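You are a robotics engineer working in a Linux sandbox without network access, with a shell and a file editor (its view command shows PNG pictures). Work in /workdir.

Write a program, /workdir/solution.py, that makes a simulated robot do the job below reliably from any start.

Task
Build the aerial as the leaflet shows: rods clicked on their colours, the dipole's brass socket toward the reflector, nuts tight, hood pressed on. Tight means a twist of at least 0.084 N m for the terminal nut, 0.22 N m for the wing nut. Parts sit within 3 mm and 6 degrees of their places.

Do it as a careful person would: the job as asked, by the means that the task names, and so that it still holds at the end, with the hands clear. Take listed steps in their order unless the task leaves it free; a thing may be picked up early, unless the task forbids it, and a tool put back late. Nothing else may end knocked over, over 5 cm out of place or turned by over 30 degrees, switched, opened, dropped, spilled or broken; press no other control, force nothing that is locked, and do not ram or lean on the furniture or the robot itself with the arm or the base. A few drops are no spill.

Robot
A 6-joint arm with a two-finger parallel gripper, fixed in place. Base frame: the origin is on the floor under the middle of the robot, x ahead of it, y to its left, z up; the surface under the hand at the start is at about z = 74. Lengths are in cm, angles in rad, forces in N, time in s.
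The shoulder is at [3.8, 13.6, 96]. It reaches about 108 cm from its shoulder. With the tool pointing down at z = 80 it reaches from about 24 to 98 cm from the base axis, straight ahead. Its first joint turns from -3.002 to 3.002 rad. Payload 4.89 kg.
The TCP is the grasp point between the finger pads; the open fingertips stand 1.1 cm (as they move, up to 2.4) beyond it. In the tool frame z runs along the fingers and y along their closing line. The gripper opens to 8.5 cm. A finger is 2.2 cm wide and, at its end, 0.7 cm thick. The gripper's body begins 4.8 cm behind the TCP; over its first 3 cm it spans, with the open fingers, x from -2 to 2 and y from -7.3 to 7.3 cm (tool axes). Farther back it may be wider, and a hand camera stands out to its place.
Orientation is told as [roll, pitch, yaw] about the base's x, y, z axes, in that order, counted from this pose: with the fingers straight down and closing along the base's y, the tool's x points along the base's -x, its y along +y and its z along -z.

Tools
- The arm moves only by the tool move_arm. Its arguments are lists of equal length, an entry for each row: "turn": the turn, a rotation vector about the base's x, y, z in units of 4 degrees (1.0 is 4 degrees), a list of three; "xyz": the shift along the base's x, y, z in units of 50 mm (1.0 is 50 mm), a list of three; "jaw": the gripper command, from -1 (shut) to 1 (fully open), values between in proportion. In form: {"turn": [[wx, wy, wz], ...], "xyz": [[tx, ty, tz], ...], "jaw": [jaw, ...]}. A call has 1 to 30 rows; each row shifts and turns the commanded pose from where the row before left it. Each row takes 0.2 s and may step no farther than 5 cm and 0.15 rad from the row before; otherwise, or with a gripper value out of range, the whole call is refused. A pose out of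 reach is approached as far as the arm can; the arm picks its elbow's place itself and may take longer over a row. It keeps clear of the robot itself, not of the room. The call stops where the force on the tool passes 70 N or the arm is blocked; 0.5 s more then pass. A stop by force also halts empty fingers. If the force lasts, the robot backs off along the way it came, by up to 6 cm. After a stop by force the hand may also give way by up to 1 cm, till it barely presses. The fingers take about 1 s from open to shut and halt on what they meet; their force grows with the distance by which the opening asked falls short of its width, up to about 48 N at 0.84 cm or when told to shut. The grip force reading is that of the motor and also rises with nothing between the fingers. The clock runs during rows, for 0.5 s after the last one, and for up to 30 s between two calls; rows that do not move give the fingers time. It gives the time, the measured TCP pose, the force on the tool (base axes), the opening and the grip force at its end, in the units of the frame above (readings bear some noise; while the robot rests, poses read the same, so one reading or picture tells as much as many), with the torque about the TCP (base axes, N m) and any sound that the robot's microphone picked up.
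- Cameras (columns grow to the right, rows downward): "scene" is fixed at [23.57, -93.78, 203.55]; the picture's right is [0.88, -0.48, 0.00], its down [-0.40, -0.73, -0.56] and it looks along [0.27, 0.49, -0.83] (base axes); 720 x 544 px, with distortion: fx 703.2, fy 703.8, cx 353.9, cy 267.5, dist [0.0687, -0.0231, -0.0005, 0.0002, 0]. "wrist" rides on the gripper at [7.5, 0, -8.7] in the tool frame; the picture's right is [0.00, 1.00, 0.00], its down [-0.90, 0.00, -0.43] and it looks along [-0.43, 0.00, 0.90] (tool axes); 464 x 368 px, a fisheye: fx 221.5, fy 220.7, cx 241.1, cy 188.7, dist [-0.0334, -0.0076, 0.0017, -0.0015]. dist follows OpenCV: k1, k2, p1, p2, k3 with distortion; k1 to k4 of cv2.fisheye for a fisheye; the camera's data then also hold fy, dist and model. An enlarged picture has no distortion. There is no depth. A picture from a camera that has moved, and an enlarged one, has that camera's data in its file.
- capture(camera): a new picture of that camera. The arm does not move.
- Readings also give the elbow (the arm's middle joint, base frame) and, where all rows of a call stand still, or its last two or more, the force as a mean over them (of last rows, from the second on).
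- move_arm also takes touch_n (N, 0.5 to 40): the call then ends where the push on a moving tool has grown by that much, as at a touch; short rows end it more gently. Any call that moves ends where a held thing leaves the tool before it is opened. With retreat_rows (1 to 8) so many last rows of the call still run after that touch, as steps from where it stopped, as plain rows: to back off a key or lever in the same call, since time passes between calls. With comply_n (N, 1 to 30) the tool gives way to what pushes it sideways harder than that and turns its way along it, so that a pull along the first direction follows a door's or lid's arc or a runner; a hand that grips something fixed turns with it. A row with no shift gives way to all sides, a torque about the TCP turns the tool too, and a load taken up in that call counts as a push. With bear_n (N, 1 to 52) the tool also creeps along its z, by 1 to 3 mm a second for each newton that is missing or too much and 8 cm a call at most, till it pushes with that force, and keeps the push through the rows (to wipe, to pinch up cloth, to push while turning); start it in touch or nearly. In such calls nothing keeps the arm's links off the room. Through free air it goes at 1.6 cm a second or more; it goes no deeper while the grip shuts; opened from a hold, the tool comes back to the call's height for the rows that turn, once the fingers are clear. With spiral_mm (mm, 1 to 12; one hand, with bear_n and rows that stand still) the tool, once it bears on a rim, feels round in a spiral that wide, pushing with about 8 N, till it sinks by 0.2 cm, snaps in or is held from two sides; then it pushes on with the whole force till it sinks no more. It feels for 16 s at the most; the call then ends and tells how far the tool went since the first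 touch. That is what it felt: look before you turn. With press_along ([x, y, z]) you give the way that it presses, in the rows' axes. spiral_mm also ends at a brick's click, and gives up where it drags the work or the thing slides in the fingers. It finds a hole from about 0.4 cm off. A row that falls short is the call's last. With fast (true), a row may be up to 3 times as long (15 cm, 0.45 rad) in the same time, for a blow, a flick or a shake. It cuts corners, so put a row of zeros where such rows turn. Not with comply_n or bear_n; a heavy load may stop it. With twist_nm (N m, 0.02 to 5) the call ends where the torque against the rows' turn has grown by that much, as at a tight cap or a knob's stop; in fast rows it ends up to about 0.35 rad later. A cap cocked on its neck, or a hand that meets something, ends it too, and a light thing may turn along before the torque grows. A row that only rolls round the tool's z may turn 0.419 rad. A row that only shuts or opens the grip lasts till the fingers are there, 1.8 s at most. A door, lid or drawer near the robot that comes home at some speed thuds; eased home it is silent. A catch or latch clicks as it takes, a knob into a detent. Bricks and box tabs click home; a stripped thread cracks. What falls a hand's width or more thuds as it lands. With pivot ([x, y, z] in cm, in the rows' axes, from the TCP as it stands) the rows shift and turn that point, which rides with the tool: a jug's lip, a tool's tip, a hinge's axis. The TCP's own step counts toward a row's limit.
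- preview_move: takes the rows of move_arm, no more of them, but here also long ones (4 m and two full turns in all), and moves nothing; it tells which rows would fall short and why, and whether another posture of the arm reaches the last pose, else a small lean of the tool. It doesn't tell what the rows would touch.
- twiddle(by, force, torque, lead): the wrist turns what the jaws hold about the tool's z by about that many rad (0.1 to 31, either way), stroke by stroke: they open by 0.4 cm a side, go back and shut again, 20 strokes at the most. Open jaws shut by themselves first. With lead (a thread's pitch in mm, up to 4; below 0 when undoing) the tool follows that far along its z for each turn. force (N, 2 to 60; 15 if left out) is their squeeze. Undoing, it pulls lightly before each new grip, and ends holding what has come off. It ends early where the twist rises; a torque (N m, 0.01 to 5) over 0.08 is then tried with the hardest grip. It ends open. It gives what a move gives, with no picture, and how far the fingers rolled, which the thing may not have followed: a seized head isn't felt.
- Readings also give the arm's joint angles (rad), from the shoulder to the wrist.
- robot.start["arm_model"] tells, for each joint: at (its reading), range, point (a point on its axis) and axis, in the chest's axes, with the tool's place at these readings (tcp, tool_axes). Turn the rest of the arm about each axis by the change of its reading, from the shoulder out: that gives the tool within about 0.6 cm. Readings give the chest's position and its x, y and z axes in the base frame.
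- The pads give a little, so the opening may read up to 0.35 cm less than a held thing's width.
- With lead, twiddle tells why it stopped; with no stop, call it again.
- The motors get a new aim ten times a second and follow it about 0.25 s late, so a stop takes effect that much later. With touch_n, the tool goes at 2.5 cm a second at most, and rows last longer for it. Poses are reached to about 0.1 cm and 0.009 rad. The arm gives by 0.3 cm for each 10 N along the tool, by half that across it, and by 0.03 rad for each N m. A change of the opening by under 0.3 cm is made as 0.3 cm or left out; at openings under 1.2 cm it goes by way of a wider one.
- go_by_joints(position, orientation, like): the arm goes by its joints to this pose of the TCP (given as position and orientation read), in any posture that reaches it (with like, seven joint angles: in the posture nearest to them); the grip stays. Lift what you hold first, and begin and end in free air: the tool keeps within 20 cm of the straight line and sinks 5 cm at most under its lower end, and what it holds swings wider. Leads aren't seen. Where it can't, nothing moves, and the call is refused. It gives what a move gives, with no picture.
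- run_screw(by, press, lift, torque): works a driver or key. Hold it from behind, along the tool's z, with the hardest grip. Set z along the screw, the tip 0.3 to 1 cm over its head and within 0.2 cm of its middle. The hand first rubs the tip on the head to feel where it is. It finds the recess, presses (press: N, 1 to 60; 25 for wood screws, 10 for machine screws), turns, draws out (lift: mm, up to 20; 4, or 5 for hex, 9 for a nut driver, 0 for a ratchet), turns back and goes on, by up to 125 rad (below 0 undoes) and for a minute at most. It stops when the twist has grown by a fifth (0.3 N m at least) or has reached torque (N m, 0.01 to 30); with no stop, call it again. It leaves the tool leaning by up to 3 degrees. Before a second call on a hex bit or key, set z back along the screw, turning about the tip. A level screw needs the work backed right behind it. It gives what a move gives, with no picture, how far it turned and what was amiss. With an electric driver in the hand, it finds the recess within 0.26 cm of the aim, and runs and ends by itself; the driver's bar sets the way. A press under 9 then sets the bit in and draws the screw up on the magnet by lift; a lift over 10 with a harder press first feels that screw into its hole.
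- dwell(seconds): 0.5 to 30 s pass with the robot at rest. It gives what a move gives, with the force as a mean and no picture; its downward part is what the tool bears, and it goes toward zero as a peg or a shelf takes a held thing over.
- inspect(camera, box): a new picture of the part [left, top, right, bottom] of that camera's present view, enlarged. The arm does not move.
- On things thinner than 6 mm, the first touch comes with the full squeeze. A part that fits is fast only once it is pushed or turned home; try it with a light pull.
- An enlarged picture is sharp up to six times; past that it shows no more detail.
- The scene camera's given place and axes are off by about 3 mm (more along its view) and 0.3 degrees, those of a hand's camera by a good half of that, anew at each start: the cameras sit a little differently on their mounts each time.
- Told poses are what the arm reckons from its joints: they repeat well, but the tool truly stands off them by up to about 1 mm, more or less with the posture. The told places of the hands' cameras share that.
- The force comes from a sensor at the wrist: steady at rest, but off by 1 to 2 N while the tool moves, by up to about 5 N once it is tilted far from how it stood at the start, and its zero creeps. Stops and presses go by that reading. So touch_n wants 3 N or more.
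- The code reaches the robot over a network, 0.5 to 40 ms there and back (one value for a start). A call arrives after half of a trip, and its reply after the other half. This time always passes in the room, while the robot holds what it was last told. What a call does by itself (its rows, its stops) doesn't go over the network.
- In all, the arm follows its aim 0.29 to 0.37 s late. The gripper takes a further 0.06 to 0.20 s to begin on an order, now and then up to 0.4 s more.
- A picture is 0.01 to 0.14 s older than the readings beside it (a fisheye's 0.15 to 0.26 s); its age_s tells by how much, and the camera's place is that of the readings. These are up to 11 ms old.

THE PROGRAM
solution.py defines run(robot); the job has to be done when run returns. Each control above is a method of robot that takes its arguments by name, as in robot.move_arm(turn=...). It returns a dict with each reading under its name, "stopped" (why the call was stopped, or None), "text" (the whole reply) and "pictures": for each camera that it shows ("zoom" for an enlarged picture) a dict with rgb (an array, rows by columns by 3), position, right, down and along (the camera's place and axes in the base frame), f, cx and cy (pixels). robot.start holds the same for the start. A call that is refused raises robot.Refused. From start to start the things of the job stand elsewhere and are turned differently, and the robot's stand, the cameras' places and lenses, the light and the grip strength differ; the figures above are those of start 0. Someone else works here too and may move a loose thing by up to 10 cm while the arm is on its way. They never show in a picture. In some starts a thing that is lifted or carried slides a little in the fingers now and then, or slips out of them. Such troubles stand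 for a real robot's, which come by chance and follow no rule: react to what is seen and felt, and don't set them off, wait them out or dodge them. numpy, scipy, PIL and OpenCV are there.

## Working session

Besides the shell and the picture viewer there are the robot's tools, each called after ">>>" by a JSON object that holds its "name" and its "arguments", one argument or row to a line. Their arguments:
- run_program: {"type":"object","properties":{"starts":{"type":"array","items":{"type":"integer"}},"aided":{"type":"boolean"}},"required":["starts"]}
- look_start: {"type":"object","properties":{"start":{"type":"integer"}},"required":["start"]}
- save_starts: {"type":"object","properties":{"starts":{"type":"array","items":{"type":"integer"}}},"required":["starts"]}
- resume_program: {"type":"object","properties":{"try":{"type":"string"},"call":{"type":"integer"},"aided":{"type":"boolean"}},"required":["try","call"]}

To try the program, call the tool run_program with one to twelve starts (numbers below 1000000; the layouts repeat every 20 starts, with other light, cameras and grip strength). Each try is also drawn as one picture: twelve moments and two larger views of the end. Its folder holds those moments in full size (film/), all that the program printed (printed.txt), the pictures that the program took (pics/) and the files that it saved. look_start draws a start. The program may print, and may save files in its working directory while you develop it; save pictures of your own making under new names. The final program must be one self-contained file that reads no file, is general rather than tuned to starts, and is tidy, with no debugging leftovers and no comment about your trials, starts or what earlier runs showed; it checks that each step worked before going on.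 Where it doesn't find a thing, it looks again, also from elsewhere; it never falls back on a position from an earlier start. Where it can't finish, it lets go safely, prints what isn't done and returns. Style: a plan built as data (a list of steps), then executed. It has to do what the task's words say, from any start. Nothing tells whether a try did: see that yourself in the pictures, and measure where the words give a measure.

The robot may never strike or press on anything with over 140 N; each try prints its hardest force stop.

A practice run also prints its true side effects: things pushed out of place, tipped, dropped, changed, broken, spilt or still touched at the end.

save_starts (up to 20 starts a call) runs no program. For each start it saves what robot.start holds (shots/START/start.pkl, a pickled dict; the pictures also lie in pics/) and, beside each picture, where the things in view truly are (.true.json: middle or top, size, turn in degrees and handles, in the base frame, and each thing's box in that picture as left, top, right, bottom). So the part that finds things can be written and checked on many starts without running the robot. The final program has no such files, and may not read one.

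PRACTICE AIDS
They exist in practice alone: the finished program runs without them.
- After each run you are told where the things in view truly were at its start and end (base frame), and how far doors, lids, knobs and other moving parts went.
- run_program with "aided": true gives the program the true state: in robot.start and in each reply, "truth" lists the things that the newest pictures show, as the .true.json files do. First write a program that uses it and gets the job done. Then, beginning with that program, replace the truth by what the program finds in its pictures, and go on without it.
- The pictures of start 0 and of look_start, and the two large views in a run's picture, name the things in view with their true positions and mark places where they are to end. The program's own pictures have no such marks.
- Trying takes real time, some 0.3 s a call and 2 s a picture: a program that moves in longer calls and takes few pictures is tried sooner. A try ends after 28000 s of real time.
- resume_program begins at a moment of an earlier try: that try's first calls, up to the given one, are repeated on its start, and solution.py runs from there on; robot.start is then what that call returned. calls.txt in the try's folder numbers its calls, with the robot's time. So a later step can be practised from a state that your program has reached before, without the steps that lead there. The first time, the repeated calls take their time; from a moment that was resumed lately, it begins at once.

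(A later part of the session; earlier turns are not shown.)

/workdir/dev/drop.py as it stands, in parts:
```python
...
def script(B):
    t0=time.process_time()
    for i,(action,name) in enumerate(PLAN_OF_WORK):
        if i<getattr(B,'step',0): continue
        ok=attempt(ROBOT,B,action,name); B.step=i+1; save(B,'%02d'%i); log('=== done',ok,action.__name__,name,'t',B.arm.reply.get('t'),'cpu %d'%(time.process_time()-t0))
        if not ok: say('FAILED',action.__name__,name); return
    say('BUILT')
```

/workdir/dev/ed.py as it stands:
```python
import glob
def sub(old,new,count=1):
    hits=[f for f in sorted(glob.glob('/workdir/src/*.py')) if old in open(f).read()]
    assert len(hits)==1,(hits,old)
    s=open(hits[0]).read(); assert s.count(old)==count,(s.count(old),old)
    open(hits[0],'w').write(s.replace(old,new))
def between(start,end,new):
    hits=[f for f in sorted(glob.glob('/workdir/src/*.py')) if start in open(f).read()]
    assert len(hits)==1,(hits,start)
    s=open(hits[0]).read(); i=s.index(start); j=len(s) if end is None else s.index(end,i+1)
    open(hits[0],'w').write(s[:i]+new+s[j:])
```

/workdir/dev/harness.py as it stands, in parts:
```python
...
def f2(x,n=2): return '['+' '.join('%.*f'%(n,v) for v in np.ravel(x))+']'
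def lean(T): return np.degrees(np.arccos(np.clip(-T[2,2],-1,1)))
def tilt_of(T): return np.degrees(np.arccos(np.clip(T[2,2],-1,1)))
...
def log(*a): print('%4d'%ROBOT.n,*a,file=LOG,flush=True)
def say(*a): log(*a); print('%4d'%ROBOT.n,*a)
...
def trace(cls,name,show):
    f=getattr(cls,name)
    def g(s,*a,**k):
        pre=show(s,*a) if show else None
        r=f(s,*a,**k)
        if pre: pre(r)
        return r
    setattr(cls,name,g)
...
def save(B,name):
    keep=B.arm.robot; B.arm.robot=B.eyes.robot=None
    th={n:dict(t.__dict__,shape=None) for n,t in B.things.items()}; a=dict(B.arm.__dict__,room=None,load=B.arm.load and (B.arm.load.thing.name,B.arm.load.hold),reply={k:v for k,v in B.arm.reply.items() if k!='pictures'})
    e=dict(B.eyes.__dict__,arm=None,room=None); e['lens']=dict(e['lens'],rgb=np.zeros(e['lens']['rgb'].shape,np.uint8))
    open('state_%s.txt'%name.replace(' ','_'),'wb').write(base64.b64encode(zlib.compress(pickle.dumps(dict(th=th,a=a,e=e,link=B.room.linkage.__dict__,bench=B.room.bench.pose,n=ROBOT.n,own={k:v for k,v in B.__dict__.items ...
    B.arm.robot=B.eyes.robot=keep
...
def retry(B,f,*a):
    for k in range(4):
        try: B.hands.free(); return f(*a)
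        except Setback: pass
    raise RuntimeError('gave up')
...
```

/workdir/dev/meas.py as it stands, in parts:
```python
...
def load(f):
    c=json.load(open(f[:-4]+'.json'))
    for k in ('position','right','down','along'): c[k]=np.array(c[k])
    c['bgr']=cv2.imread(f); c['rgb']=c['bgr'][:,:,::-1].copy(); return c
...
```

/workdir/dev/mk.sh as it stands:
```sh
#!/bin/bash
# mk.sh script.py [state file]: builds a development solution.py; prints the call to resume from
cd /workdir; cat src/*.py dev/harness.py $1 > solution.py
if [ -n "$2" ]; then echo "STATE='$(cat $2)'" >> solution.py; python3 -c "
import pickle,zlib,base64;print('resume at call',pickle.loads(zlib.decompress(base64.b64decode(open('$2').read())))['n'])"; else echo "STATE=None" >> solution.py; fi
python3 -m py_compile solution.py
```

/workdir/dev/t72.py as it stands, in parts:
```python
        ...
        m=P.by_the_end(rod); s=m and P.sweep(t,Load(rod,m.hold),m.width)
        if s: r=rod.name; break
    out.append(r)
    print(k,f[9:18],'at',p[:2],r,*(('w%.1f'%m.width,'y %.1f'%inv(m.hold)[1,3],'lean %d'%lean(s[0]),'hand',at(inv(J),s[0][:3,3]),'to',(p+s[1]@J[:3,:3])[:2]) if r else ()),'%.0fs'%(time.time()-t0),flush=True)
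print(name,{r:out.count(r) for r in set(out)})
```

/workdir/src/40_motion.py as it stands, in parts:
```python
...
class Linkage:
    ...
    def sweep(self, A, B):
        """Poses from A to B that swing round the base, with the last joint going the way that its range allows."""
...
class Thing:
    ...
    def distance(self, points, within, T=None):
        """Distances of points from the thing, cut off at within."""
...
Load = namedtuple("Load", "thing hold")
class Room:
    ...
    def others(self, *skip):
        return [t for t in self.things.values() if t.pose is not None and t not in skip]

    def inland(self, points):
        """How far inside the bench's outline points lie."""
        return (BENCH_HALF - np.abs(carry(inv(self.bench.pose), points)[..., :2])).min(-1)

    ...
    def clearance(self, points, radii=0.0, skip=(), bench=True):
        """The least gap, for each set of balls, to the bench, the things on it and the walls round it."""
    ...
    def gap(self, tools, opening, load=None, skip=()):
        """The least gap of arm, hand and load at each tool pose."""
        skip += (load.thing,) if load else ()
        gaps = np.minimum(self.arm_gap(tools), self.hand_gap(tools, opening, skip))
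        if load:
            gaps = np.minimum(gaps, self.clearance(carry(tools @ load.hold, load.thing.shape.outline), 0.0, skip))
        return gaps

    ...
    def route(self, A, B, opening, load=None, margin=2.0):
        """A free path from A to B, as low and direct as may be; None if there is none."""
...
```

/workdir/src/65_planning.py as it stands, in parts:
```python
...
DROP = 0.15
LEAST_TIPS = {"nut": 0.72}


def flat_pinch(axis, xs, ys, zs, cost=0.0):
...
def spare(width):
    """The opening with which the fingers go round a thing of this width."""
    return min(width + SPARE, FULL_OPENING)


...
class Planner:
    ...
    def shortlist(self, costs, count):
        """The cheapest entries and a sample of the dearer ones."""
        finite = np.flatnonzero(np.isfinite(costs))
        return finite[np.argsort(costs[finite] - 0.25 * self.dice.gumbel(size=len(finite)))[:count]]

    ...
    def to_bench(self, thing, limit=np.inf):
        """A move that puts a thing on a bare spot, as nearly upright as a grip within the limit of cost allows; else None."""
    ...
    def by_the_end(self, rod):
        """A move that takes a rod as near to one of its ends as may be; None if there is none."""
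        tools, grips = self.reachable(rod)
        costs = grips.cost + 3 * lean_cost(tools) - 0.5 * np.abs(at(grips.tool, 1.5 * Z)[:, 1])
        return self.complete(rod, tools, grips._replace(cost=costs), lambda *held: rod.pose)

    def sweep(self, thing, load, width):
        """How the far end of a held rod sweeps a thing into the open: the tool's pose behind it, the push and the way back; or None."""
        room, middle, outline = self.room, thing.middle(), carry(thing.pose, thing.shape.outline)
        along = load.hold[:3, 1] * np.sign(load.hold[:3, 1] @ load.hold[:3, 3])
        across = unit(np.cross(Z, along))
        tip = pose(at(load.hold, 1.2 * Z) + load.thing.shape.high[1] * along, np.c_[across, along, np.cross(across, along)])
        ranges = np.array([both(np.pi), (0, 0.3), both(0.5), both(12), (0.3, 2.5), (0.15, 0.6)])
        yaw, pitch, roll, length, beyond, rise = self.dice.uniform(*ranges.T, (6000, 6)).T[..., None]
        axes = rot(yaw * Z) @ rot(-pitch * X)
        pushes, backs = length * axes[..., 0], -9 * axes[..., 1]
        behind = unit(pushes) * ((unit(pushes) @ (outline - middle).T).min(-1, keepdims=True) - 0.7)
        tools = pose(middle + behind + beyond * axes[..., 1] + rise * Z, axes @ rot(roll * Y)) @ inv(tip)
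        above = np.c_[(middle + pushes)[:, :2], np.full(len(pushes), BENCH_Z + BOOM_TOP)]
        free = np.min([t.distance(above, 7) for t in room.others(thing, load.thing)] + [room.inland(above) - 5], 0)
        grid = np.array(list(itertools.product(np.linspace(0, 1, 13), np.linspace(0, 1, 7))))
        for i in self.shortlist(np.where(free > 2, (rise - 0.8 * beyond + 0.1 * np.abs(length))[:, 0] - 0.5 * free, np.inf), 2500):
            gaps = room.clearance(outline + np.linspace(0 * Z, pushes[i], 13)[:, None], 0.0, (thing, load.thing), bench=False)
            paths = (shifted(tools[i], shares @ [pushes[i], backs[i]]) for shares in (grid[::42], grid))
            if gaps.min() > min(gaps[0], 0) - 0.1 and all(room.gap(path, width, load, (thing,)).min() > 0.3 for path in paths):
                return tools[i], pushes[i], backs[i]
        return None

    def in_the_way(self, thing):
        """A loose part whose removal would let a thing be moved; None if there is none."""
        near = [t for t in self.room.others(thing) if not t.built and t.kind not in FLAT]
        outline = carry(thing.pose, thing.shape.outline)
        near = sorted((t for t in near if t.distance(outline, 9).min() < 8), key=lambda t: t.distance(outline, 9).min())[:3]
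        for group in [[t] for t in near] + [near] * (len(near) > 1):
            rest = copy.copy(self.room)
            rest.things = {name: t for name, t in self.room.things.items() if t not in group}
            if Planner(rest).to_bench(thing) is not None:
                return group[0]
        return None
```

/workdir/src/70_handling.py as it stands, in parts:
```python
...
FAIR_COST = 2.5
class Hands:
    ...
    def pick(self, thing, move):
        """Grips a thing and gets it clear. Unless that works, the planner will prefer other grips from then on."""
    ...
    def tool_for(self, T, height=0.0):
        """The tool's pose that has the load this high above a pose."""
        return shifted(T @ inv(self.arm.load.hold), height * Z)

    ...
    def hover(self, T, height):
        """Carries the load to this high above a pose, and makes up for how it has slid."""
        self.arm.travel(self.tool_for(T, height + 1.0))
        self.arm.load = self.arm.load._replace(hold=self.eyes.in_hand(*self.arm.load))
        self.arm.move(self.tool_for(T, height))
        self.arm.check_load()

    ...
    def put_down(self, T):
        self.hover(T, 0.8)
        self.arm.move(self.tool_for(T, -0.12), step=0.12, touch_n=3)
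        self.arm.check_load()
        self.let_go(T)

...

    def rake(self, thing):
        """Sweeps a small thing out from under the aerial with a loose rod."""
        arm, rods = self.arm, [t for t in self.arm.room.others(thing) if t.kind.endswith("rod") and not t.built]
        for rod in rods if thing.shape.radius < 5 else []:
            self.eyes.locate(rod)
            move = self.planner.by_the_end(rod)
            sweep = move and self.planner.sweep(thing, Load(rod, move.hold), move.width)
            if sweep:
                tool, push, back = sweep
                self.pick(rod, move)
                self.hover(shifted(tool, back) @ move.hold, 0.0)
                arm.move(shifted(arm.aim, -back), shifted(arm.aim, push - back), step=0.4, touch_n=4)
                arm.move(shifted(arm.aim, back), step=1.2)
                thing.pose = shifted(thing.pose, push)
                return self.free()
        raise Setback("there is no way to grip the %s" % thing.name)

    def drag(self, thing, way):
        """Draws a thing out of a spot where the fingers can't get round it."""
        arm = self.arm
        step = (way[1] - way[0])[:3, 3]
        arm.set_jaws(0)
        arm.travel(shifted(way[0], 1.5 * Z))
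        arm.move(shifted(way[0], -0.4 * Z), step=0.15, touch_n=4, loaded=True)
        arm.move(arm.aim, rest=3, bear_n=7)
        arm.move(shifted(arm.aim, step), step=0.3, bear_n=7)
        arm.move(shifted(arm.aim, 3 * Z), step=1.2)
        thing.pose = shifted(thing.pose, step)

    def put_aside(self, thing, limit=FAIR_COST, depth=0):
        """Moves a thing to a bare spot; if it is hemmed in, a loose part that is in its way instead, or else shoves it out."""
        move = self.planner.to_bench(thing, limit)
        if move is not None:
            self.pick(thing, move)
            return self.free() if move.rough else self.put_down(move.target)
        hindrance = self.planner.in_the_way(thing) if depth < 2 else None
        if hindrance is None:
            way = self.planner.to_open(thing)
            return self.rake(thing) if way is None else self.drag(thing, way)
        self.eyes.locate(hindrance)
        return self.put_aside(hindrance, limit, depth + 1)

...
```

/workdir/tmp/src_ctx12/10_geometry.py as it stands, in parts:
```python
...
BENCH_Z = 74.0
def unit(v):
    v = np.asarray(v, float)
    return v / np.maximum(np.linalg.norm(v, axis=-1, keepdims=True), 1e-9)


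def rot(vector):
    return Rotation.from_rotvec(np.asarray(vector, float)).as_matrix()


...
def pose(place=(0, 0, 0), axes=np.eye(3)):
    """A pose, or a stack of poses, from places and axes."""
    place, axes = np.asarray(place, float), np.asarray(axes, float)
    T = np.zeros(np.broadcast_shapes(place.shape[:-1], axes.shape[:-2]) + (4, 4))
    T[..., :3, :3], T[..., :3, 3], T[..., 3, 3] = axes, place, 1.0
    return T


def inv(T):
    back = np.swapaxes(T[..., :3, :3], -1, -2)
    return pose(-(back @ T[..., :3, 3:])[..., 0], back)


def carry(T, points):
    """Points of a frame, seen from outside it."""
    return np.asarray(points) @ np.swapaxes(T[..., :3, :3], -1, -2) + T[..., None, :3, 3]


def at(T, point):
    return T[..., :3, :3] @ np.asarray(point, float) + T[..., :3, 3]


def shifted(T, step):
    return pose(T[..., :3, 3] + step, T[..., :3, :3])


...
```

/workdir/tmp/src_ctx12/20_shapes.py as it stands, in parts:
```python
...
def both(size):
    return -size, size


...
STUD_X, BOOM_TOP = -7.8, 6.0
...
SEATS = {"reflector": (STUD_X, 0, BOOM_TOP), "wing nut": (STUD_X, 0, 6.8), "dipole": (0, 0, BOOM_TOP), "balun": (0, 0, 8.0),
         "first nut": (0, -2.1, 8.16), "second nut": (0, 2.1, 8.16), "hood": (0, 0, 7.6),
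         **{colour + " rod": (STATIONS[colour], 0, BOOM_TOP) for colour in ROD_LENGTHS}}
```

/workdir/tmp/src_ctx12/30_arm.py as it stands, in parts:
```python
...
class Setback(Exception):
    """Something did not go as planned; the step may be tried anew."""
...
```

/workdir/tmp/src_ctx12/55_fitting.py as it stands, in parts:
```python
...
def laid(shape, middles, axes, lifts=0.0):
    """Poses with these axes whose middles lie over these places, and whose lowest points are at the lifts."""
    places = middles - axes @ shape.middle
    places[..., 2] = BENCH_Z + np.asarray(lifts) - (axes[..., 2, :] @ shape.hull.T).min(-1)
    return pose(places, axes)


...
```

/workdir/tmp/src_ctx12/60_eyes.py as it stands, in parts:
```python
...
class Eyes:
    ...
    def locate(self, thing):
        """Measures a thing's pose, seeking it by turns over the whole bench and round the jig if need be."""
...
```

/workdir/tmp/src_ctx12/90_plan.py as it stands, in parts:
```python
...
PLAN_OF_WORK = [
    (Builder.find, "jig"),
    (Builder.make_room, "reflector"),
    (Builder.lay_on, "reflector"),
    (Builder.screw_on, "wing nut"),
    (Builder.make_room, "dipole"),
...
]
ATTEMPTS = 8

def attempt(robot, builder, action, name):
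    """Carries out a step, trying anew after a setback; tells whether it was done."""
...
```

```bash
cd /workdir && cat > tmp/e1.py <<'E'
exec(open('/workdir/dev/ed.py').read())
between('''    def sweep(self, thing, load, width):''','''    def in_the_way(self, thing):''','''    def sweep(self, thing, load, width):
        """Three poses of a held rod, whose far end slips in behind a thing and sweeps it into the open; None if there are none."""
        room, skip, middle, outline = self.room, (thing, load.thing), thing.middle(), carry(thing.pose, thing.shape.outline)
        along = load.hold[:3, 1] * np.sign(load.hold[:3, 1] @ load.hold[:3, 3])
        across = unit(np.cross(Z, along))
        tip = pose(at(load.hold, 1.2 * Z) + load.thing.shape.high[1] * along, np.c_[across, along, np.cross(across, along)])
        ranges = np.array([both(np.pi), (0, 0.3), both(0.5), (3, 12), (0.3, 2.5), (0.15, 0.6)])
        yaw, pitch, roll, length, overlap, rise = self.dice.uniform(*ranges.T, (SWEEPS, 6)).T[..., None]
        axes = rot(yaw * Z) @ rot(-pitch * X)
        ways = axes[..., 0] * self.dice.choice(both(1), (SWEEPS, 1))
        behind = middle + ways * ((ways @ (outline - middle).T).min(-1, keepdims=True) - 0.7)
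        tools = pose(behind + overlap * axes[..., 1] + rise * Z, axes @ rot(roll * Y)) @ inv(tip)
        above = np.c_[(middle + length * ways)[:, :2], np.full(SWEEPS, BENCH_Z + BOOM_TOP)]
        free = np.min([t.distance(above, 6) for t in room.others(*skip)] + [room.inland(above) - 8], 0)
        for i in self.shortlist(np.where(free > 1, (rise - 0.8 * overlap + 0.1 * length)[:, 0] - free, np.inf), SWEEPS // 2):
            gaps = room.clearance(outline + np.linspace(0, length[i], 13)[:, None] * ways[i], 0.0, skip, bench=False)
            stops = shifted(tools[i], [length[i] * ways[i], 0 * Z, -9 * axes[i, :, 1]])
            paths = (stops, self.along(stops[0], stops[1:], 8))
            if gaps.min() > min(gaps[0], 0) - 0.1 and all(room.gap(path, width, load, skip).min() > 0.3 for path in paths):
                return stops[::-1] @ load.hold
        return None

''')
sub('''LEAST_TIPS = {"nut": 0.72}
''','''LEAST_TIPS = {"nut": 0.72}
SWEEPS = 6000
''')
between('''    def rake(self, thing):''','''    def drag(self, thing, way):''','''    def rake(self, thing):
        """Sweeps a small thing out from under the aerial with a loose rod."""
        arm, rods = self.arm, [t for t in self.arm.room.others(thing) if t.kind.endswith("rod") and not t.built]
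        for rod in rods if thing.shape.radius < 5 else []:
            self.eyes.locate(rod)
            move = self.planner.by_the_end(rod)
            stops = move and self.planner.sweep(thing, Load(rod, move.hold), move.width)
            if stops is not None:
                self.pick(rod, move)
                self.hover(stops[0], 0.0)
                outside, behind, beyond = self.tool_for(stops)
                if arm.move(behind, step=0.4, touch_n=4):
                    arm.move(beyond, step=0.3, touch_n=4)
                    thing.pose = shifted(thing.pose, (arm.aim - behind)[:3, 3])
                    arm.move(behind, step=1.2)
                arm.move(outside, step=1.2)
                return self.free()
        raise Setback("there is no way to grip the %s" % thing.name)

''')
sub("ATTEMPTS = 8","ATTEMPTS = 12")
E
python3 tmp/e1.py; python3 - <<'E'
s=open('/workdir/dev/t72.py').read()
s=s.replace("if s: r=rod.name","if s is not None: r=rod.name").replace("lean(s[0])","lean(s[1]@inv(m.hold))").replace("at(inv(J),s[0][:3,3])","(inv(J)@s[1]@inv(m.hold))[:3,3]").replace("p+s[1]@J","p+(s[2]-s[1])[:3,3]@J")
open('/workdir/dev/t72.py','w').write(s)
E
(timeout 500 python3 dev/t72.py "first nut" 30 > tmp/mc1.txt 2>&1 &) ; timeout 500 python3 dev/t72.py "wing nut" 18 > tmp/mc2.txt 2>&1; sleep 20; cat tmp/mc1.txt tmp/mc2.txt | cut -d' ' -f1,3-
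```

```text
0 at [-8.5 -5.8] red rod w0.6 y 5.9 lean 2 hand [ -3.8 -18.3   4.5] to [-14.9  -7.3] 1s
1 at [2.9 1.3] red rod w0.6 y -5.7 lean 11 hand [  7.8 -10.1   5. ] to [12.1  7.3] 1s
2 at [ 2.1 -5.6] orange rod w0.6 y -5.9 lean 12 hand [ -0.7 -17.5   6.5] to [ 8.6 -6.1] 13s
3 at [2.2 0.5] red rod w0.6 y -5.9 lean 5 hand [ 9.  -9.9  4.7] to [9.8 6.5] 1s
4 at [-3.5 -5.7] red rod w0.6 y 5.9 lean 16 hand [ 8.5 -4.4  5. ] to [ -3.2 -12.9] 1s
5 at [-0.6  1.4] red rod w0.6 y -6.1 lean 18 hand [10.4  8.1  7.1] to [-4.3  5.9] 3s
6 at [4.  5.8] red rod w0.6 y 5.9 lean 18 hand [-4.2 16.4  6.7] to [8.5 8.7] 1s
7 at [-0.1 -1.3] red rod w0.6 y 5.9 lean 22 hand [ -4.2 -12.6   6.2] to [10.9 -4.7] 2s
8 at [0.4 0.3] red rod w0.6 y -5.9 lean 3 hand [ 7.1 -9.9  5.2] to [8.6 7.4] 1s
9 at [2.6 5.2] red rod w0.6 y 5.9 lean 15 hand [ 4.9 -7.2  6.4] to [7.2 6.6] 3s
10 at [-1.6 -2.1] red rod w0.6 y -5.9 lean 8 hand [  6.4 -12.8   5.4] to [7.1 6. ] 1s
11 at [-3.9  4.7] yellow rod w0.6 y 5.7 lean 14 hand [ 1.8 15.8  6. ] to [-14.5   8.5] 22s
12 at [-0.9 -5. ] red rod w0.6 y -5.9 lean 22 hand [ -3.2 -17.9   5.2] to [ 6.9 -5.7] 1s
13 at [-4.6 -4.2] red rod w0.6 y 5.9 lean 8 hand [  1.1 -17.2   3.8] to [-14.8  -7.4] 2s
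14 at [-6.  -5.4] red rod w0.6 y -6.1 lean 7 hand [-13.6   5.2   6.6] to [-13.9 -12.3] 2s
15 at [-6.4 -4.9] red rod w0.6 y -5.7 lean 20 hand [  0.6 -15.4   4.4] to [-12.7  -7.8] 1s
16 at [-4.3 -4.7] red rod w0.6 y -5.7 lean 24 hand [ -1.5 -18.5   3.5] to [-15.4  -5. ] 2s
17 at [-3.3  5.5] red rod w0.6 y 5.9 lean 23 hand [8.9 5.6 6.9] to [-4.1 16.5] 2s
18 at [-3.   3.1] red rod w0.6 y 5.9 lean 24 hand [9.3 9.1 4.6] to [-4.7  6.1] 5s
19 at [-2.1  3.4] red rod w0.6 y -5.7 lean 15 hand [10.5  3.4  7. ] to [-3.1 13.7] 2s
20 at [0.2 5.2] blue rod w0.6 y 5.7 lean 18 hand [ 4.4 -5.3  6. ] to [3.4 6.9] 43s
21 at [0.5 5.1] red rod w0.6 y -5.9 lean 6 hand [ 6.4 -7.3  5.4] to [7.2 9.5] 3s
22 at [2.2 5.8] red rod w0.6 y 5.9 lean 13 hand [14.   3.2  6.8] to [ 3.1 15.9] 1s
23 at [-7.1  5.7] red rod w0.6 y -6.1 lean 26 hand [-17.7  -1.2   6.3] to [-11.5  16.2] 2s
24 at [-2.8 -3.2] red rod w0.6 y 5.9 lean 12 hand [  5.4 -13.9   6.2] to [-13.   -8.8] 2s
25 at [ 3.  -2.8] red rod w0.6 y 5.9 lean 18 hand [ -5.4 -13.3   7.2] to [10.2 -7.2] 1s
26 at [ 3.1 -5.5] red rod w0.6 y -5.9 lean 5 hand [7.3 6.  5. ] to [ 8.6 -8.5] 0s
27 at [-1.  -5.7] red rod w0.6 y 5.9 lean 27 hand [ -7.8 -16.8   5.7] to [ 7.5 -8.8] 1s
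28 at [0.9 0.2] red rod w0.6 y -5.9 lean 4 hand [ 8.  -9.6  5.5] to [7.4 6.6] 0s
29 at [-8.1  4.1] red rod w0.6 y -5.6 lean 15 hand [-12.8  -7.3   3.4] to [-15.4   7.6] 1s
first {'red rod': 27, 'orange rod': 1, 'blue rod': 1, 'yellow rod': 1}
0 at [-8.9 -5.8] red rod w0.6 y 5.9 lean 11 hand [ -0.1 -14.3   5.5] to [-14.3 -10.1] 1s
1 at [-6.  -5.6] red rod w0.6 y -5.7 lean 21 hand [-11.  -17.9   5.7] to [-0.1 -6.5] 1s
2 at [-7.5 -5.7] red rod w0.6 y 5.9 lean 11 hand [-13.1 -17.1   6.3] to [-0.4 -7.7] 1s
3 at [-6.7  1.4] blue rod w0.6 y 5.9 lean 26 hand [-17.9   0.2   6.9] to [-4.5 13. ] 56s
4 at [-5.5  5.8] red rod w0.6 y 5.9 lean 28 hand [-16.7   0.1   5.4] to [-8.2 16.7] 7s
5 at [-6.5  0.3] orange rod w0.6 y -5.7 lean 19 hand [-19.8  -0.4   5.3] to [-4.6 -8.8] 17s
6 at [-5.9  5.2] red rod w0.6 y 5.9 lean 12 hand [-10.9  17.1   6.4] to [3.5 7.4] 2s
7 at [-7.  -2.1] red rod w0.6 y 5.9 lean 21 hand [-18.1  -9.6   7.4] to [-1.8 -7.1] 1s
8 at [-8.2  4.5] red rod w0.6 y -5.9 lean 16 hand [-18.2  13.1   6.2] to [ 1.  11.4] 2s
9 at [-7.8 -4.2] red rod w0.6 y 5.9 lean 4 hand [ -1.5 -16.5   3.3] to [-15.9  -6.7] 2s
10 at [-8.2 -5.4] red rod w0.6 y -5.9 lean 27 hand [-18.1 -14.2   3.8] to [  0.1 -11.2] 0s
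11 at [-8.3 -4.9] red rod w0.6 y -5.6 lean 10 hand [-17.3 -14.8   4.2] to [ -0.5 -10.2] 1s
12 at [-7.7 -4.7] red rod w0.6 y -5.9 lean 18 hand [-14.1 -16.1   6.8] to [ 0.1 -7.1] 2s
13 at [-7.5  5.5] red rod w0.6 y 5.9 lean 17 hand [-14.7  15.7   6.6] to [-0.5  9.5] 1s
14 at [-7.4  3.1] red rod w0.6 y -6.1 lean 14 hand [-15.8  12.3   6.7] to [0.6 8.7] 1s
15 at [-7.1  3.4] red rod w0.6 y -5.7 lean 8 hand [-15.5  13.4   3.8] to [-0.5  7.7] 1s
16 at [-6.4  5.1] red rod w0.6 y -5.7 lean 32 hand [-14.6  15.4   6.5] to [-2.9  7. ] 6s
17 at [-6.   5.8] red rod w0.6 y 5.9 lean 14 hand [-12.   17.    6.9] to [-0.   7.7] 2s
wing {'orange rod': 1, 'red rod': 16, 'blue rod': 1}
```

```bash
cd /workdir && cat > dev/hide.py <<'E'
# hides the nuts under the reflector and the dipole, then builds up to the hood
DICE=np.random.default_rng()
def hide(B,t,xs,side):
    B.eyes.locate(t); m=B.planner.to_bench(t,FAIR_COST); B.hands.pick(t,m); J=B.things['jig'].pose; L=B.arm.load; C=[]
    for base in (m.target[:3,:3],t.pose[:3,:3])[::DICE.choice([1,-1])]:
        for y in side*np.arange(1.5,6,.5):
            for x in xs:
                for yaw in np.arange(0,6.28,.26):
                    T=laid(t.shape,at(J,(x,y,0)),rot(yaw*Z)@base,.62*(abs(y)<4.4)); tool=T@inv(L.hold)
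                    if not 3<abs(y)<4.4 and B.room.gap(shifted(tool,np.array([.3,2,5,9])[:,None]*Z),spare(m.width),L).min()>.25 and B.room.route(B.arm.aim,shifted(tool,1.8*Z),B.arm.opening,L) is not None:
                        say('HIDING',t.name,'at',x,y,'tilt %d'%tilt_of(T)); return B.hands.put_down(T)
    say('no place to hide')
trace(Hands,'rake',lambda s,t:(say('RAKE',t.name,f2(at(inv(s.arm.room.things['jig'].pose),t.middle()),1)),lambda r:say('  raked to',f2(at(inv(s.arm.room.things['jig'].pose),t.middle()),1)))[1])
trace(Hands,'put_aside',lambda s,t,*a:log('put_aside',t.name,f2(at(inv(s.arm.room.things['jig'].pose),t.middle()),1)))
def script(B):
    global ATTEMPTS; ATTEMPTS=6; t0=time.process_time()
    for i,(action,name) in enumerate(PLAN_OF_WORK[:9]):
        if i<getattr(B,'step',0): continue
        if i==2: retry(B,hide,B,B.things['wing nut'],(-7.8,-8.3),DICE.choice([1,-1]))
        if i==5:
            retry(B,hide,B,B.things['first nut'],(DICE.uniform(-1.5,1.5),),1); retry(B,hide,B,B.things['second nut'],(DICE.uniform(-1.5,1.5),),-1)
        ok=attempt(ROBOT,B,action,name); B.step=i+1; save(B,'%02d'%i); log('=== done',ok,action.__name__,name,'t',B.arm.reply.get('t'),'cpu %d'%(time.process_time()-t0))
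        if not ok: say('FAILED',action.__name__,name); return
    say('BUILT')
E
dev/mk.sh dev/hide.py
```

```text
(no output)
```

>>> {"name": "run_program", "arguments": {
  "starts": [1000,1001,1002,1003]
}}

```text
start 1000: the program ran to its end; ended at 294 s after 226 calls; force stops 0; side effects: none; picture: runs/068_start1000/film.png
truly, at the start (base frame, cm): reflector bar middle [51.2, -50.8, 75.0], turned -173.0 degrees; balun board middle [73.3, -10.9, 74.6], turned -63.0 degrees; wing nut middle [55.7, -36.3, 74.7], turned 161.0 degrees; folded dipole middle [53.4, -20.0, 76.1], turned -129.0 degrees; terminal nut middle [80.7, -59.1, 74.6], turned -151.0 degrees; terminal nut middle [70.7, -28.9, 74.6], turned -158.0 degrees; weather hood middle [66.8, -51.0, 76.1], turned 162.0 degrees; director rod middle [73.0, 49.0, 75.0], turned 93.0 degrees; director rod middle [77.2, 43.6, 75.0], turned 49.0 degrees; director rod middle [73.6, 6.1, 75.0], turned 92.0 degrees; director rod middle [62.2, 30.6, 75.0], turned 163.0 degrees; director rod middle [53.7, 5.4, 75.0], turned 56.0 degrees
truly, at the end (base frame, cm): reflector bar middle [66.3, 12.8, 79.8], turned -90.0 degrees; balun board middle [73.3, -10.9, 74.6], turned -63.0 degrees; wing nut middle [72.2, 13.3, 74.6], turned -95.0 degrees; folded dipole middle [53.4, -20.0, 76.1], turned -129.0 degrees; terminal nut middle [80.7, -59.1, 74.6], turned -151.0 degrees; terminal nut middle [70.7, -28.9, 74.6], turned -158.0 degrees; weather hood middle [66.8, -51.0, 76.1], turned 162.0 degrees; director rod middle [73.0, 49.0, 75.0], turned 93.0 degrees; director rod middle [75.2, 5.3, 75.6], turned 125.0 degrees; director rod middle [62.2, 30.6, 75.0], turned 163.0 degrees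; director rod middle [51.9, 27.9, 75.5], turned -135.0 degrees; long batten middle [71.2, 31.8, 75.2], turned -82.0 degrees; leaflet middle [96.2, -9.2, 87.3], turned -80.0 degrees
  95 SETBACK the yellow rod slipped out of the fingers op [2.55, 2.55, 1.68, 1.68]
make_room, reflector: the yellow rod slipped out of the fingers
 132 HIDING wing nut at -7.8 3.0 tilt 28
 216 SETBACK the wing nut slipped out of the fingers op [4.29, 1.51, 0.0, 0.0]
screw_on, wing nut: the wing nut slipped out of the fingers
 218 SETBACK there is no free way op [0.0, 0.0, 4.73, 4.73]
screw_on, wing nut: there is no free way
 220 SETBACK there is no free way op [4.73, 4.73, 4.73, 4.73]
screw_on, wing nut: there is no free way
 222 SETBACK there is no free way op [4.73, 4.73, 4.73, 4.73]
screw_on, wing nut: there is no free way
 224 SETBACK there is no free way op [4.73, 4.73, 4.73, 4.73]
screw_on, wing nut: there is no free way
 226 SETBACK there is no free way op [4.73, 4.73, 4.73, 4.73]
screw_on, wing nut: there is no free way
 226 FAILED screw_on wing nut

start 1001: the program ran to its end; ended at 1771 s after 973 calls; force stops 1, the hardest at 70 N; side effects: none; picture: runs/068_start1001/film.png
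truly, at the start (base frame, cm): reflector bar middle [56.2, 22.6, 75.0], turned 34.0 degrees; balun board middle [41.8, 13.5, 74.6], turned 137.0 degrees; wing nut middle [82.6, -4.4, 74.7], turned -1.0 degrees; folded dipole middle [83.2, 12.7, 76.1], turned -136.0 degrees; terminal nut middle [38.7, 8.8, 74.6], turned -73.0 degrees; terminal nut middle [58.8, -1.4, 74.6], turned 3.0 degrees; weather hood middle [66.3, -17.2, 75.9], turned -45.0 degrees; director rod middle [32.4, 52.3, 75.0], turned 99.0 degrees; director rod middle [7.3, 65.4, 75.0], turned 107.0 degrees; director rod middle [36.4, 18.6, 75.0], turned 152.0 degrees; director rod middle [4.6, 53.9, 75.0], turned -142.0 degrees; director rod middle [24.7, 32.4, 75.0], turned -71.0 degrees; short batten middle [62.1, 5.5, 75.2], turned -45.0 degrees; narrow board middle [73.4, -3.5, 74.4], turned -46.0 degrees
truly, at the end (base frame, cm): reflector bar middle [30.8, 41.8, 79.8], turned 135.0 degrees; balun board middle [36.2, 36.3, 82.7], turned 135.0 degrees; wing nut middle [30.8, 41.8, 81.7], turned 129.0 degrees; folded dipole middle [35.9, 36.6, 81.0], turned -46.0 degrees; terminal nut middle [33.6, 32.6, 74.6], turned 129.0 degrees; terminal nut middle [34.8, 34.8, 83.1], turned -67.0 degrees; weather hood middle [66.3, -17.2, 75.9], turned -45.0 degrees; director rod middle [71.1, 18.7, 75.0], turned 15.0 degrees; director rod middle [7.3, 65.4, 75.0], turned 107.0 degrees; director rod middle [50.1, -2.2, 75.0], turned 45.0 degrees; director rod middle [4.6, 53.9, 75.0], turned -142.0 degrees; director rod middle [28.5, 65.2, 75.0], turned 104.0 degrees; long batten middle [13.9, 53.1, 75.2], turned -37.0 degrees; leaflet middle [66.9, 51.2, 87.3], turned -40.0 degrees
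 117 HIDING wing nut at -7.8 -3.0 tilt 90
 164 SETBACK the fingers did not close on the wing nut as they should op [4.03, 0.0, 4.0, 4.0]
screw_on, wing nut: the fingers did not close on the wing nut as they should
 357 HIDING first nut at -0.2071724173926115 3.0 tilt 0
 380 HIDING second nut at -1.1986036509205071 -2.0 tilt 0
 458 RAKE first nut [0.1 2.8 0.8]
 486   raked to [-4.2 5.5 0.8]
 495 RAKE first nut [-3.2 6.3 0.6]
 523   raked to [-2.6 16.6 0.7]
 650 RAKE second nut [-1.2 -2.0 1.5]
 678   raked to [8.0 -8.4 1.5]
 703 SETBACK the fingers did not close on the second nut as they should op [3.28, 0.0, 3.28, 3.28]
screw_on, second nut: the fingers did not close on the second nut as they should
 712 RAKE second nut [0.7 -4.4 0.6]
 757 SETBACK there is no way to grip the second nut op [None, 8.51, None, None]
screw_on, second nut: there is no way to grip the second nut
 766 RAKE second nut [0.7 -4.4 0.6]
 811 SETBACK there is no way to grip the second nut op [None, 8.51, None, None]
screw_on, second nut: there is no way to grip the second nut
 820 RAKE second nut [0.7 -4.4 0.6]
 865 SETBACK there is no way to grip the second nut op [None, 8.51, None, None]
screw_on, second nut: there is no way to grip the second nut
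 874 RAKE second nut [0.7 -4.4 0.6]
 919 SETBACK there is no way to grip the second nut op [None, 8.51, None, None]
screw_on, second nut: there is no way to grip the second nut
 928 RAKE second nut [0.7 -4.4 0.6]
 973 SETBACK there is no way to grip the second nut op [None, 8.51, None, None]
screw_on, second nut: there is no way to grip the second nut
 973 FAILED screw_on second nut

start 1002: the program ran to its end; ended at 398 s after 295 calls; force stops 0; side effects: none; picture: runs/068_start1002/film.png
truly, at the start (base frame, cm): reflector bar middle [43.0, -41.6, 75.0], turned -178.0 degrees; balun board middle [86.3, -29.4, 74.6], turned -153.0 degrees; wing nut middle [47.5, -22.8, 74.7], turned 133.0 degrees; folded dipole middle [62.4, -31.6, 76.1], turned 40.0 degrees; terminal nut middle [49.4, -29.5, 74.6], turned -51.0 degrees; terminal nut middle [51.7, -10.0, 74.6], turned 105.0 degrees; weather hood middle [61.4, -55.3, 75.4], turned 109.0 degrees; director rod middle [46.5, 13.1, 75.0], turned -90.0 degrees; director rod middle [44.7, 24.5, 75.0], turned -93.0 degrees; director rod middle [62.1, 18.4, 75.0], turned 147.0 degrees; director rod middle [54.1, 3.3, 75.0], turned -151.0 degrees; director rod middle [61.8, 45.3, 75.0], turned -125.0 degrees; leaflet middle [84.4, 4.0, 87.3], turned -84.0 degrees; short batten middle [56.2, -35.2, 75.2], turned -93.0 degrees
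truly, at the end (base frame, cm): reflector bar middle [61.3, 12.7, 79.8], turned -90.0 degrees; balun board middle [86.3, -29.4, 74.6], turned -153.0 degrees; wing nut middle [56.7, 12.7, 74.6], turned 66.0 degrees; folded dipole middle [62.4, -31.6, 76.1], turned 40.0 degrees; terminal nut middle [49.4, -29.5, 74.6], turned -51.0 degrees; terminal nut middle [51.7, -10.0, 74.6], turned 105.0 degrees; weather hood middle [61.4, -55.3, 75.4], turned 109.0 degrees; director rod middle [47.8, 46.0, 75.5], turned 165.0 degrees; director rod middle [44.7, 24.5, 75.0], turned -93.0 degrees; director rod middle [74.3, 34.2, 75.5], turned 105.0 degrees; director rod middle [44.8, 1.0, 75.5], turned 15.0 degrees; director rod middle [61.8, 45.3, 75.0], turned -125.0 degrees; long batten middle [55.9, 28.6, 75.2], turned -86.0 degrees; leaflet middle [84.4, 4.0, 87.3], turned -84.0 degrees
 161 HIDING wing nut at -7.8 -3.0 tilt 90
 163 SETBACK the wing nut slipped out of the fingers op [3.72, 3.72, 2.8, 2.8]
 199 HIDING wing nut at -7.8 -4.5 tilt 119
 240 SETBACK there is no free way op [None, None, 3.96, 3.96]
screw_on, wing nut: there is no free way
 251 SETBACK there is no free way op [None, None, 4.04, 4.04]
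screw_on, wing nut: there is no free way
 262 SETBACK there is no free way op [None, None, 4.04, 4.04]
screw_on, wing nut: there is no free way
 273 SETBACK there is no free way op [None, None, 4.04, 4.04]
screw_on, wing nut: there is no free way
 284 SETBACK there is no free way op [None, None, 4.0, 4.0]
screw_on, wing nut: there is no free way
 295 SETBACK there is no free way op [None, None, 3.96, 3.96]
screw_on, wing nut: there is no free way
 295 FAILED screw_on wing nut

start 1003: the program ran to its end; ended at 1324 s after 797 calls; force stops 0; side effects: none; picture: runs/068_start1003/film.png
truly, at the start (base frame, cm): reflector bar middle [58.3, -15.3, 75.0], turned 1.0 degrees; balun board middle [64.2, -18.3, 74.6], turned 103.0 degrees; wing nut middle [96.2, -26.6, 74.7], turned -54.0 degrees; folded dipole middle [89.4, 10.0, 76.1], turned -4.0 degrees; terminal nut middle [95.5, 5.6, 74.6], turned 45.0 degrees; terminal nut middle [89.7, -5.1, 74.6], turned -137.0 degrees; weather hood middle [75.9, -27.8, 76.2], turned 38.0 degrees; director rod middle [66.9, 23.4, 75.0], turned -60.0 degrees; director rod middle [89.2, 34.3, 75.0], turned 165.0 degrees; director rod middle [79.6, 24.6, 75.6], turned -24.0 degrees; director rod middle [63.6, 69.6, 75.0], turned 92.0 degrees; director rod middle [67.2, 37.1, 75.0], turned -104.0 degrees; short batten middle [77.8, -10.0, 75.2], turned -90.0 degrees
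truly, at the end (base frame, cm): reflector bar middle [81.3, 37.8, 79.8], turned 89.0 degrees; balun board middle [81.3, 30.0, 82.7], turned 90.0 degrees; wing nut middle [81.3, 37.8, 81.7], turned 113.0 degrees; folded dipole middle [81.3, 30.5, 81.0], turned -91.0 degrees; terminal nut middle [83.4, 29.9, 83.1], turned 111.0 degrees; terminal nut middle [79.2, 30.0, 83.1], turned 168.0 degrees; weather hood middle [75.9, -27.8, 76.2], turned 38.0 degrees; director rod middle [67.8, 14.0, 75.5], turned -165.0 degrees; director rod middle [64.9, 4.9, 75.5], turned -165.0 degrees; director rod middle [65.0, -10.0, 75.0], turned -165.0 degrees; director rod middle [63.6, 69.6, 75.0], turned 92.0 degrees; director rod middle [64.8, 34.9, 75.5], turned -165.0 degrees; leaflet middle [113.2, 23.3, 87.3], turned -82.0 degrees; long batten middle [68.2, 56.0, 75.2], turned -95.0 degrees; short batten middle [77.8, -10.0, 75.2], turned -90.0 degrees
 164 HIDING wing nut at -7.8 -2.5 tilt 28
 345 HIDING first nut at 0.9932017768050745 5.5 tilt 0
 369 HIDING second nut at -0.10977211533215114 -5.0 tilt 89
 440 SETBACK there is no free way op [None, None, 2.28, 2.28]
screw_on, first nut: there is no free way
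 580 SETBACK the fingers did not close on the second nut as they should op [2.57, 0.0, 2.48, 2.48]
screw_on, second nut: the fingers did not close on the second nut as they should
 590 RAKE second nut [-0.3 -4.4 0.6]
 617   raked to [-5.2 -5.2 0.6]
 626 RAKE second nut [-4.5 -5.1 0.6]
 672   raked to [-15.1 -8.6 0.5]
 797 BUILT
```

```bash
cd /workdir && awk '$1>=195 && $1<=220' runs/068_start1000/log.txt | cut -c1-175; echo; awk '$1>=225 && $1<=252' runs/068_start1002/log.txt | cut -c1-175; echo; grep -n -B6 -A4 "70 N\|passed" runs/068_start1001/log.txt | cut -c1-220 | head -30; echo; awk '$1>=650 && $1<=712' runs/068_start1001/log.txt | cut -c1-175
```

```text
 200 identify missing []
 209 study wing nut True [71.6 13.8 74.6] tilt 119 lift 0.00 
 209 put_aside wing nut [-8.8 5.4 0.6]
 209 pick wing nut w3.25 lean 47/47 hold [0.74 0.10 2.28] out [0.8 2.0 1.4] to [71.0 13.4 75.0] tilt 119
 215     move_arm {} 3 p [72.34 16.20 77.97] F [-1.0 -0.9 2.2] M [0.32 -0.24 0.11] op 0.0 stopped in row 3: the held thing left the tool 
 216 SETBACK the wing nut slipped out of the fingers op [4.29, 1.51, 0.0, 0.0]
 218     move_arm {'touch_n': 10} 1 p [72.37 16.20 77.96] F [-0.9 -1.0 2.1] M [0.32 -0.24 0.11] op 4.73  
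 218 SETBACK there is no free way op [0.0, 0.0, 4.73, 4.73]
 220     move_arm {'touch_n': 10} 1 p [72.37 16.20 77.96] F [-1.1 -0.7 2.2] M [0.30 -0.26 0.14] op 4.73  
 220 SETBACK there is no free way op [4.73, 4.73, 4.73, 4.73]

 225     move_arm {'touch_n': 5} 12 p [58.85 12.74 82.32] F [0.9 -0.3 0.6] M [0.07 0.08 0.04] op 1.8 stopped in row 12: touch 
 226   brought reflector [0.03 -0.00 0.19]
 229 === done True lay_on reflector t 310.1 cpu 42
 238 study wing nut True [56.8 12.7 74.6] tilt 120 lift 0.00 
 238 put_aside wing nut [-7.8 -4.5 0.5]
 238 pick wing nut w3.00 lean 47/47 hold [0.25 -0.34 2.82] out [2.4 3.8 1.3] to [56.1 13.0 75.0] tilt 120
 240     move_arm {'touch_n': 10} 4 p [57.34 2.45 90.10] F [0.4 -0.1 -0.2] M [0.03 0.05 0.01] op 3.96  
 240 SETBACK there is no free way op [None, None, 3.96, 3.96]
 249 study wing nut True [56.8 12.7 74.6] tilt 119 lift -0.00 
 249 put_aside wing nut [-7.8 -4.5 0.5]
 249 pick wing nut w3.00 lean 47/47 hold [-0.25 0.34 2.82] out [1.0 3.4 1.1] to [56.1 13.0 75.0] tilt 119
 251     move_arm {'touch_n': 10} 4 p [66.15 17.17 90.07] F [-0.1 0.0 -0.3] M [0.03 -0.02 0.00] op 4.04  
 251 SETBACK there is no free way op [None, None, 4.04, 4.04]

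23- 144     move_arm {'touch_n': 5} 12 p [29.04 39.96 82.84] F [-0.4 0.7 -0.2] M [-0.13 -0.07 0.00] op 1.79 stopped in row 12: touch 
24- 145   brought reflector [-0.01 -0.06 -0.03]
25- 148 === done True lay_on reflector t 210.2 cpu 32
26- 157 study wing nut True [27.9 40.2 74.7] tilt 90 lift 0.00 
27- 157 put_aside wing nut [-8.7 -3.3 0.7]
28- 157 pick wing nut w3.00 lean 47/47 hold [-0.50 -0.05 2.37] out [-1.5 1.8 1.5] to [28.6 40.6 74.7] tilt 90
29: 162     move_arm {} 3 p [26.53 40.81 77.22] F [-1.5 -0.6 -2.1] M [0.00 -0.20 0.09] op 0.0 stopped in row 3: the force on the tool passed its limit at 70 N (the readings are from after the stop) 
30- 164 SETBACK the fingers did not close on the wing nut as they should op [4.03, 0.0, 4.0, 4.0]
31- 175 study wing nut True [27.7 39.1 74.6] tilt 120 lift 0.00 
32- 175 put_aside wing nut [-8.0 -4.1 0.5]
33- 175 pick wing nut w1.75 lean 47/47 hold [0.74 -0.31 2.28] out [-3.5 0.9 0.6] to [28.2 39.7 75.0] tilt 120

 650 study second nut True [34.1 35.8 75.5] tilt 1 lift 0.64 
 650 put_aside second nut [-1.2 -2.0 1.5]
 650 RAKE second nut [-1.2 -2.0 1.5]
 659 study red rod True [-5.0 53.1 75.0] tilt 89 lift 0.00 
 659 pick red rod w0.60 lean 4/4 hold [5.72 0.90 2.37] out [-0.0 0.0 3.0] to [-5.2 52.9 75.0] tilt 89
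 665   gripped 0.81
 667   in_hand red rod near [-0.06 0.11 -0.00][-0.0 -0.1 -0.0] 0.50 far [-0.06 0.12 -0.00][-0.0 -0.5 -0.0] 0.46 
 669     move_arm {'touch_n': 4} 23 p [47.58 39.50 79.37] F [0.1 0.7 -0.3] M [-0.10 0.04 0.00] op 0.81  
 670     move_arm {'touch_n': 4} 30 p [49.04 30.85 79.38] F [-0.4 0.7 -1.2] M [-0.09 -0.06 0.01] op 0.81  
 671     move_arm {'touch_n': 4} 8 p [49.45 28.56 79.33] F [0.5 1.2 -1.1] M [-0.18 0.08 -0.01] op 0.81  
 676     move_arm {'touch_n': 3} 20 p [70.45 24.69 76.83] F [0.3 0.3 0.1] M [-0.10 0.02 0.01] op 0.81 stopped in row 16: touch 
 678   raked to [8.0 -8.4 1.5]
 687 study second nut False [33.2 31.9 74.6] tilt 90 lift 0.00 
 696 study second nut True [33.2 31.8 74.6] tilt 89 lift -0.00 
 696 put_aside second nut [0.9 -5.4 0.6]
 696 pick second nut w2.25 lean 47/47 hold [-0.37 -0.00 2.66] out [2.3 -1.4 0.9] to [33.8 32.5 74.6] tilt 89
 703 SETBACK the fingers did not close on the second nut as they should op [3.28, 0.0, 3.28, 3.28]
 712 study second nut True [33.7 32.7 74.6] tilt 89 lift 0.00 
 712 put_aside second nut [0.7 -4.4 0.6]
 712 RAKE second nut [0.7 -4.4 0.6]
```

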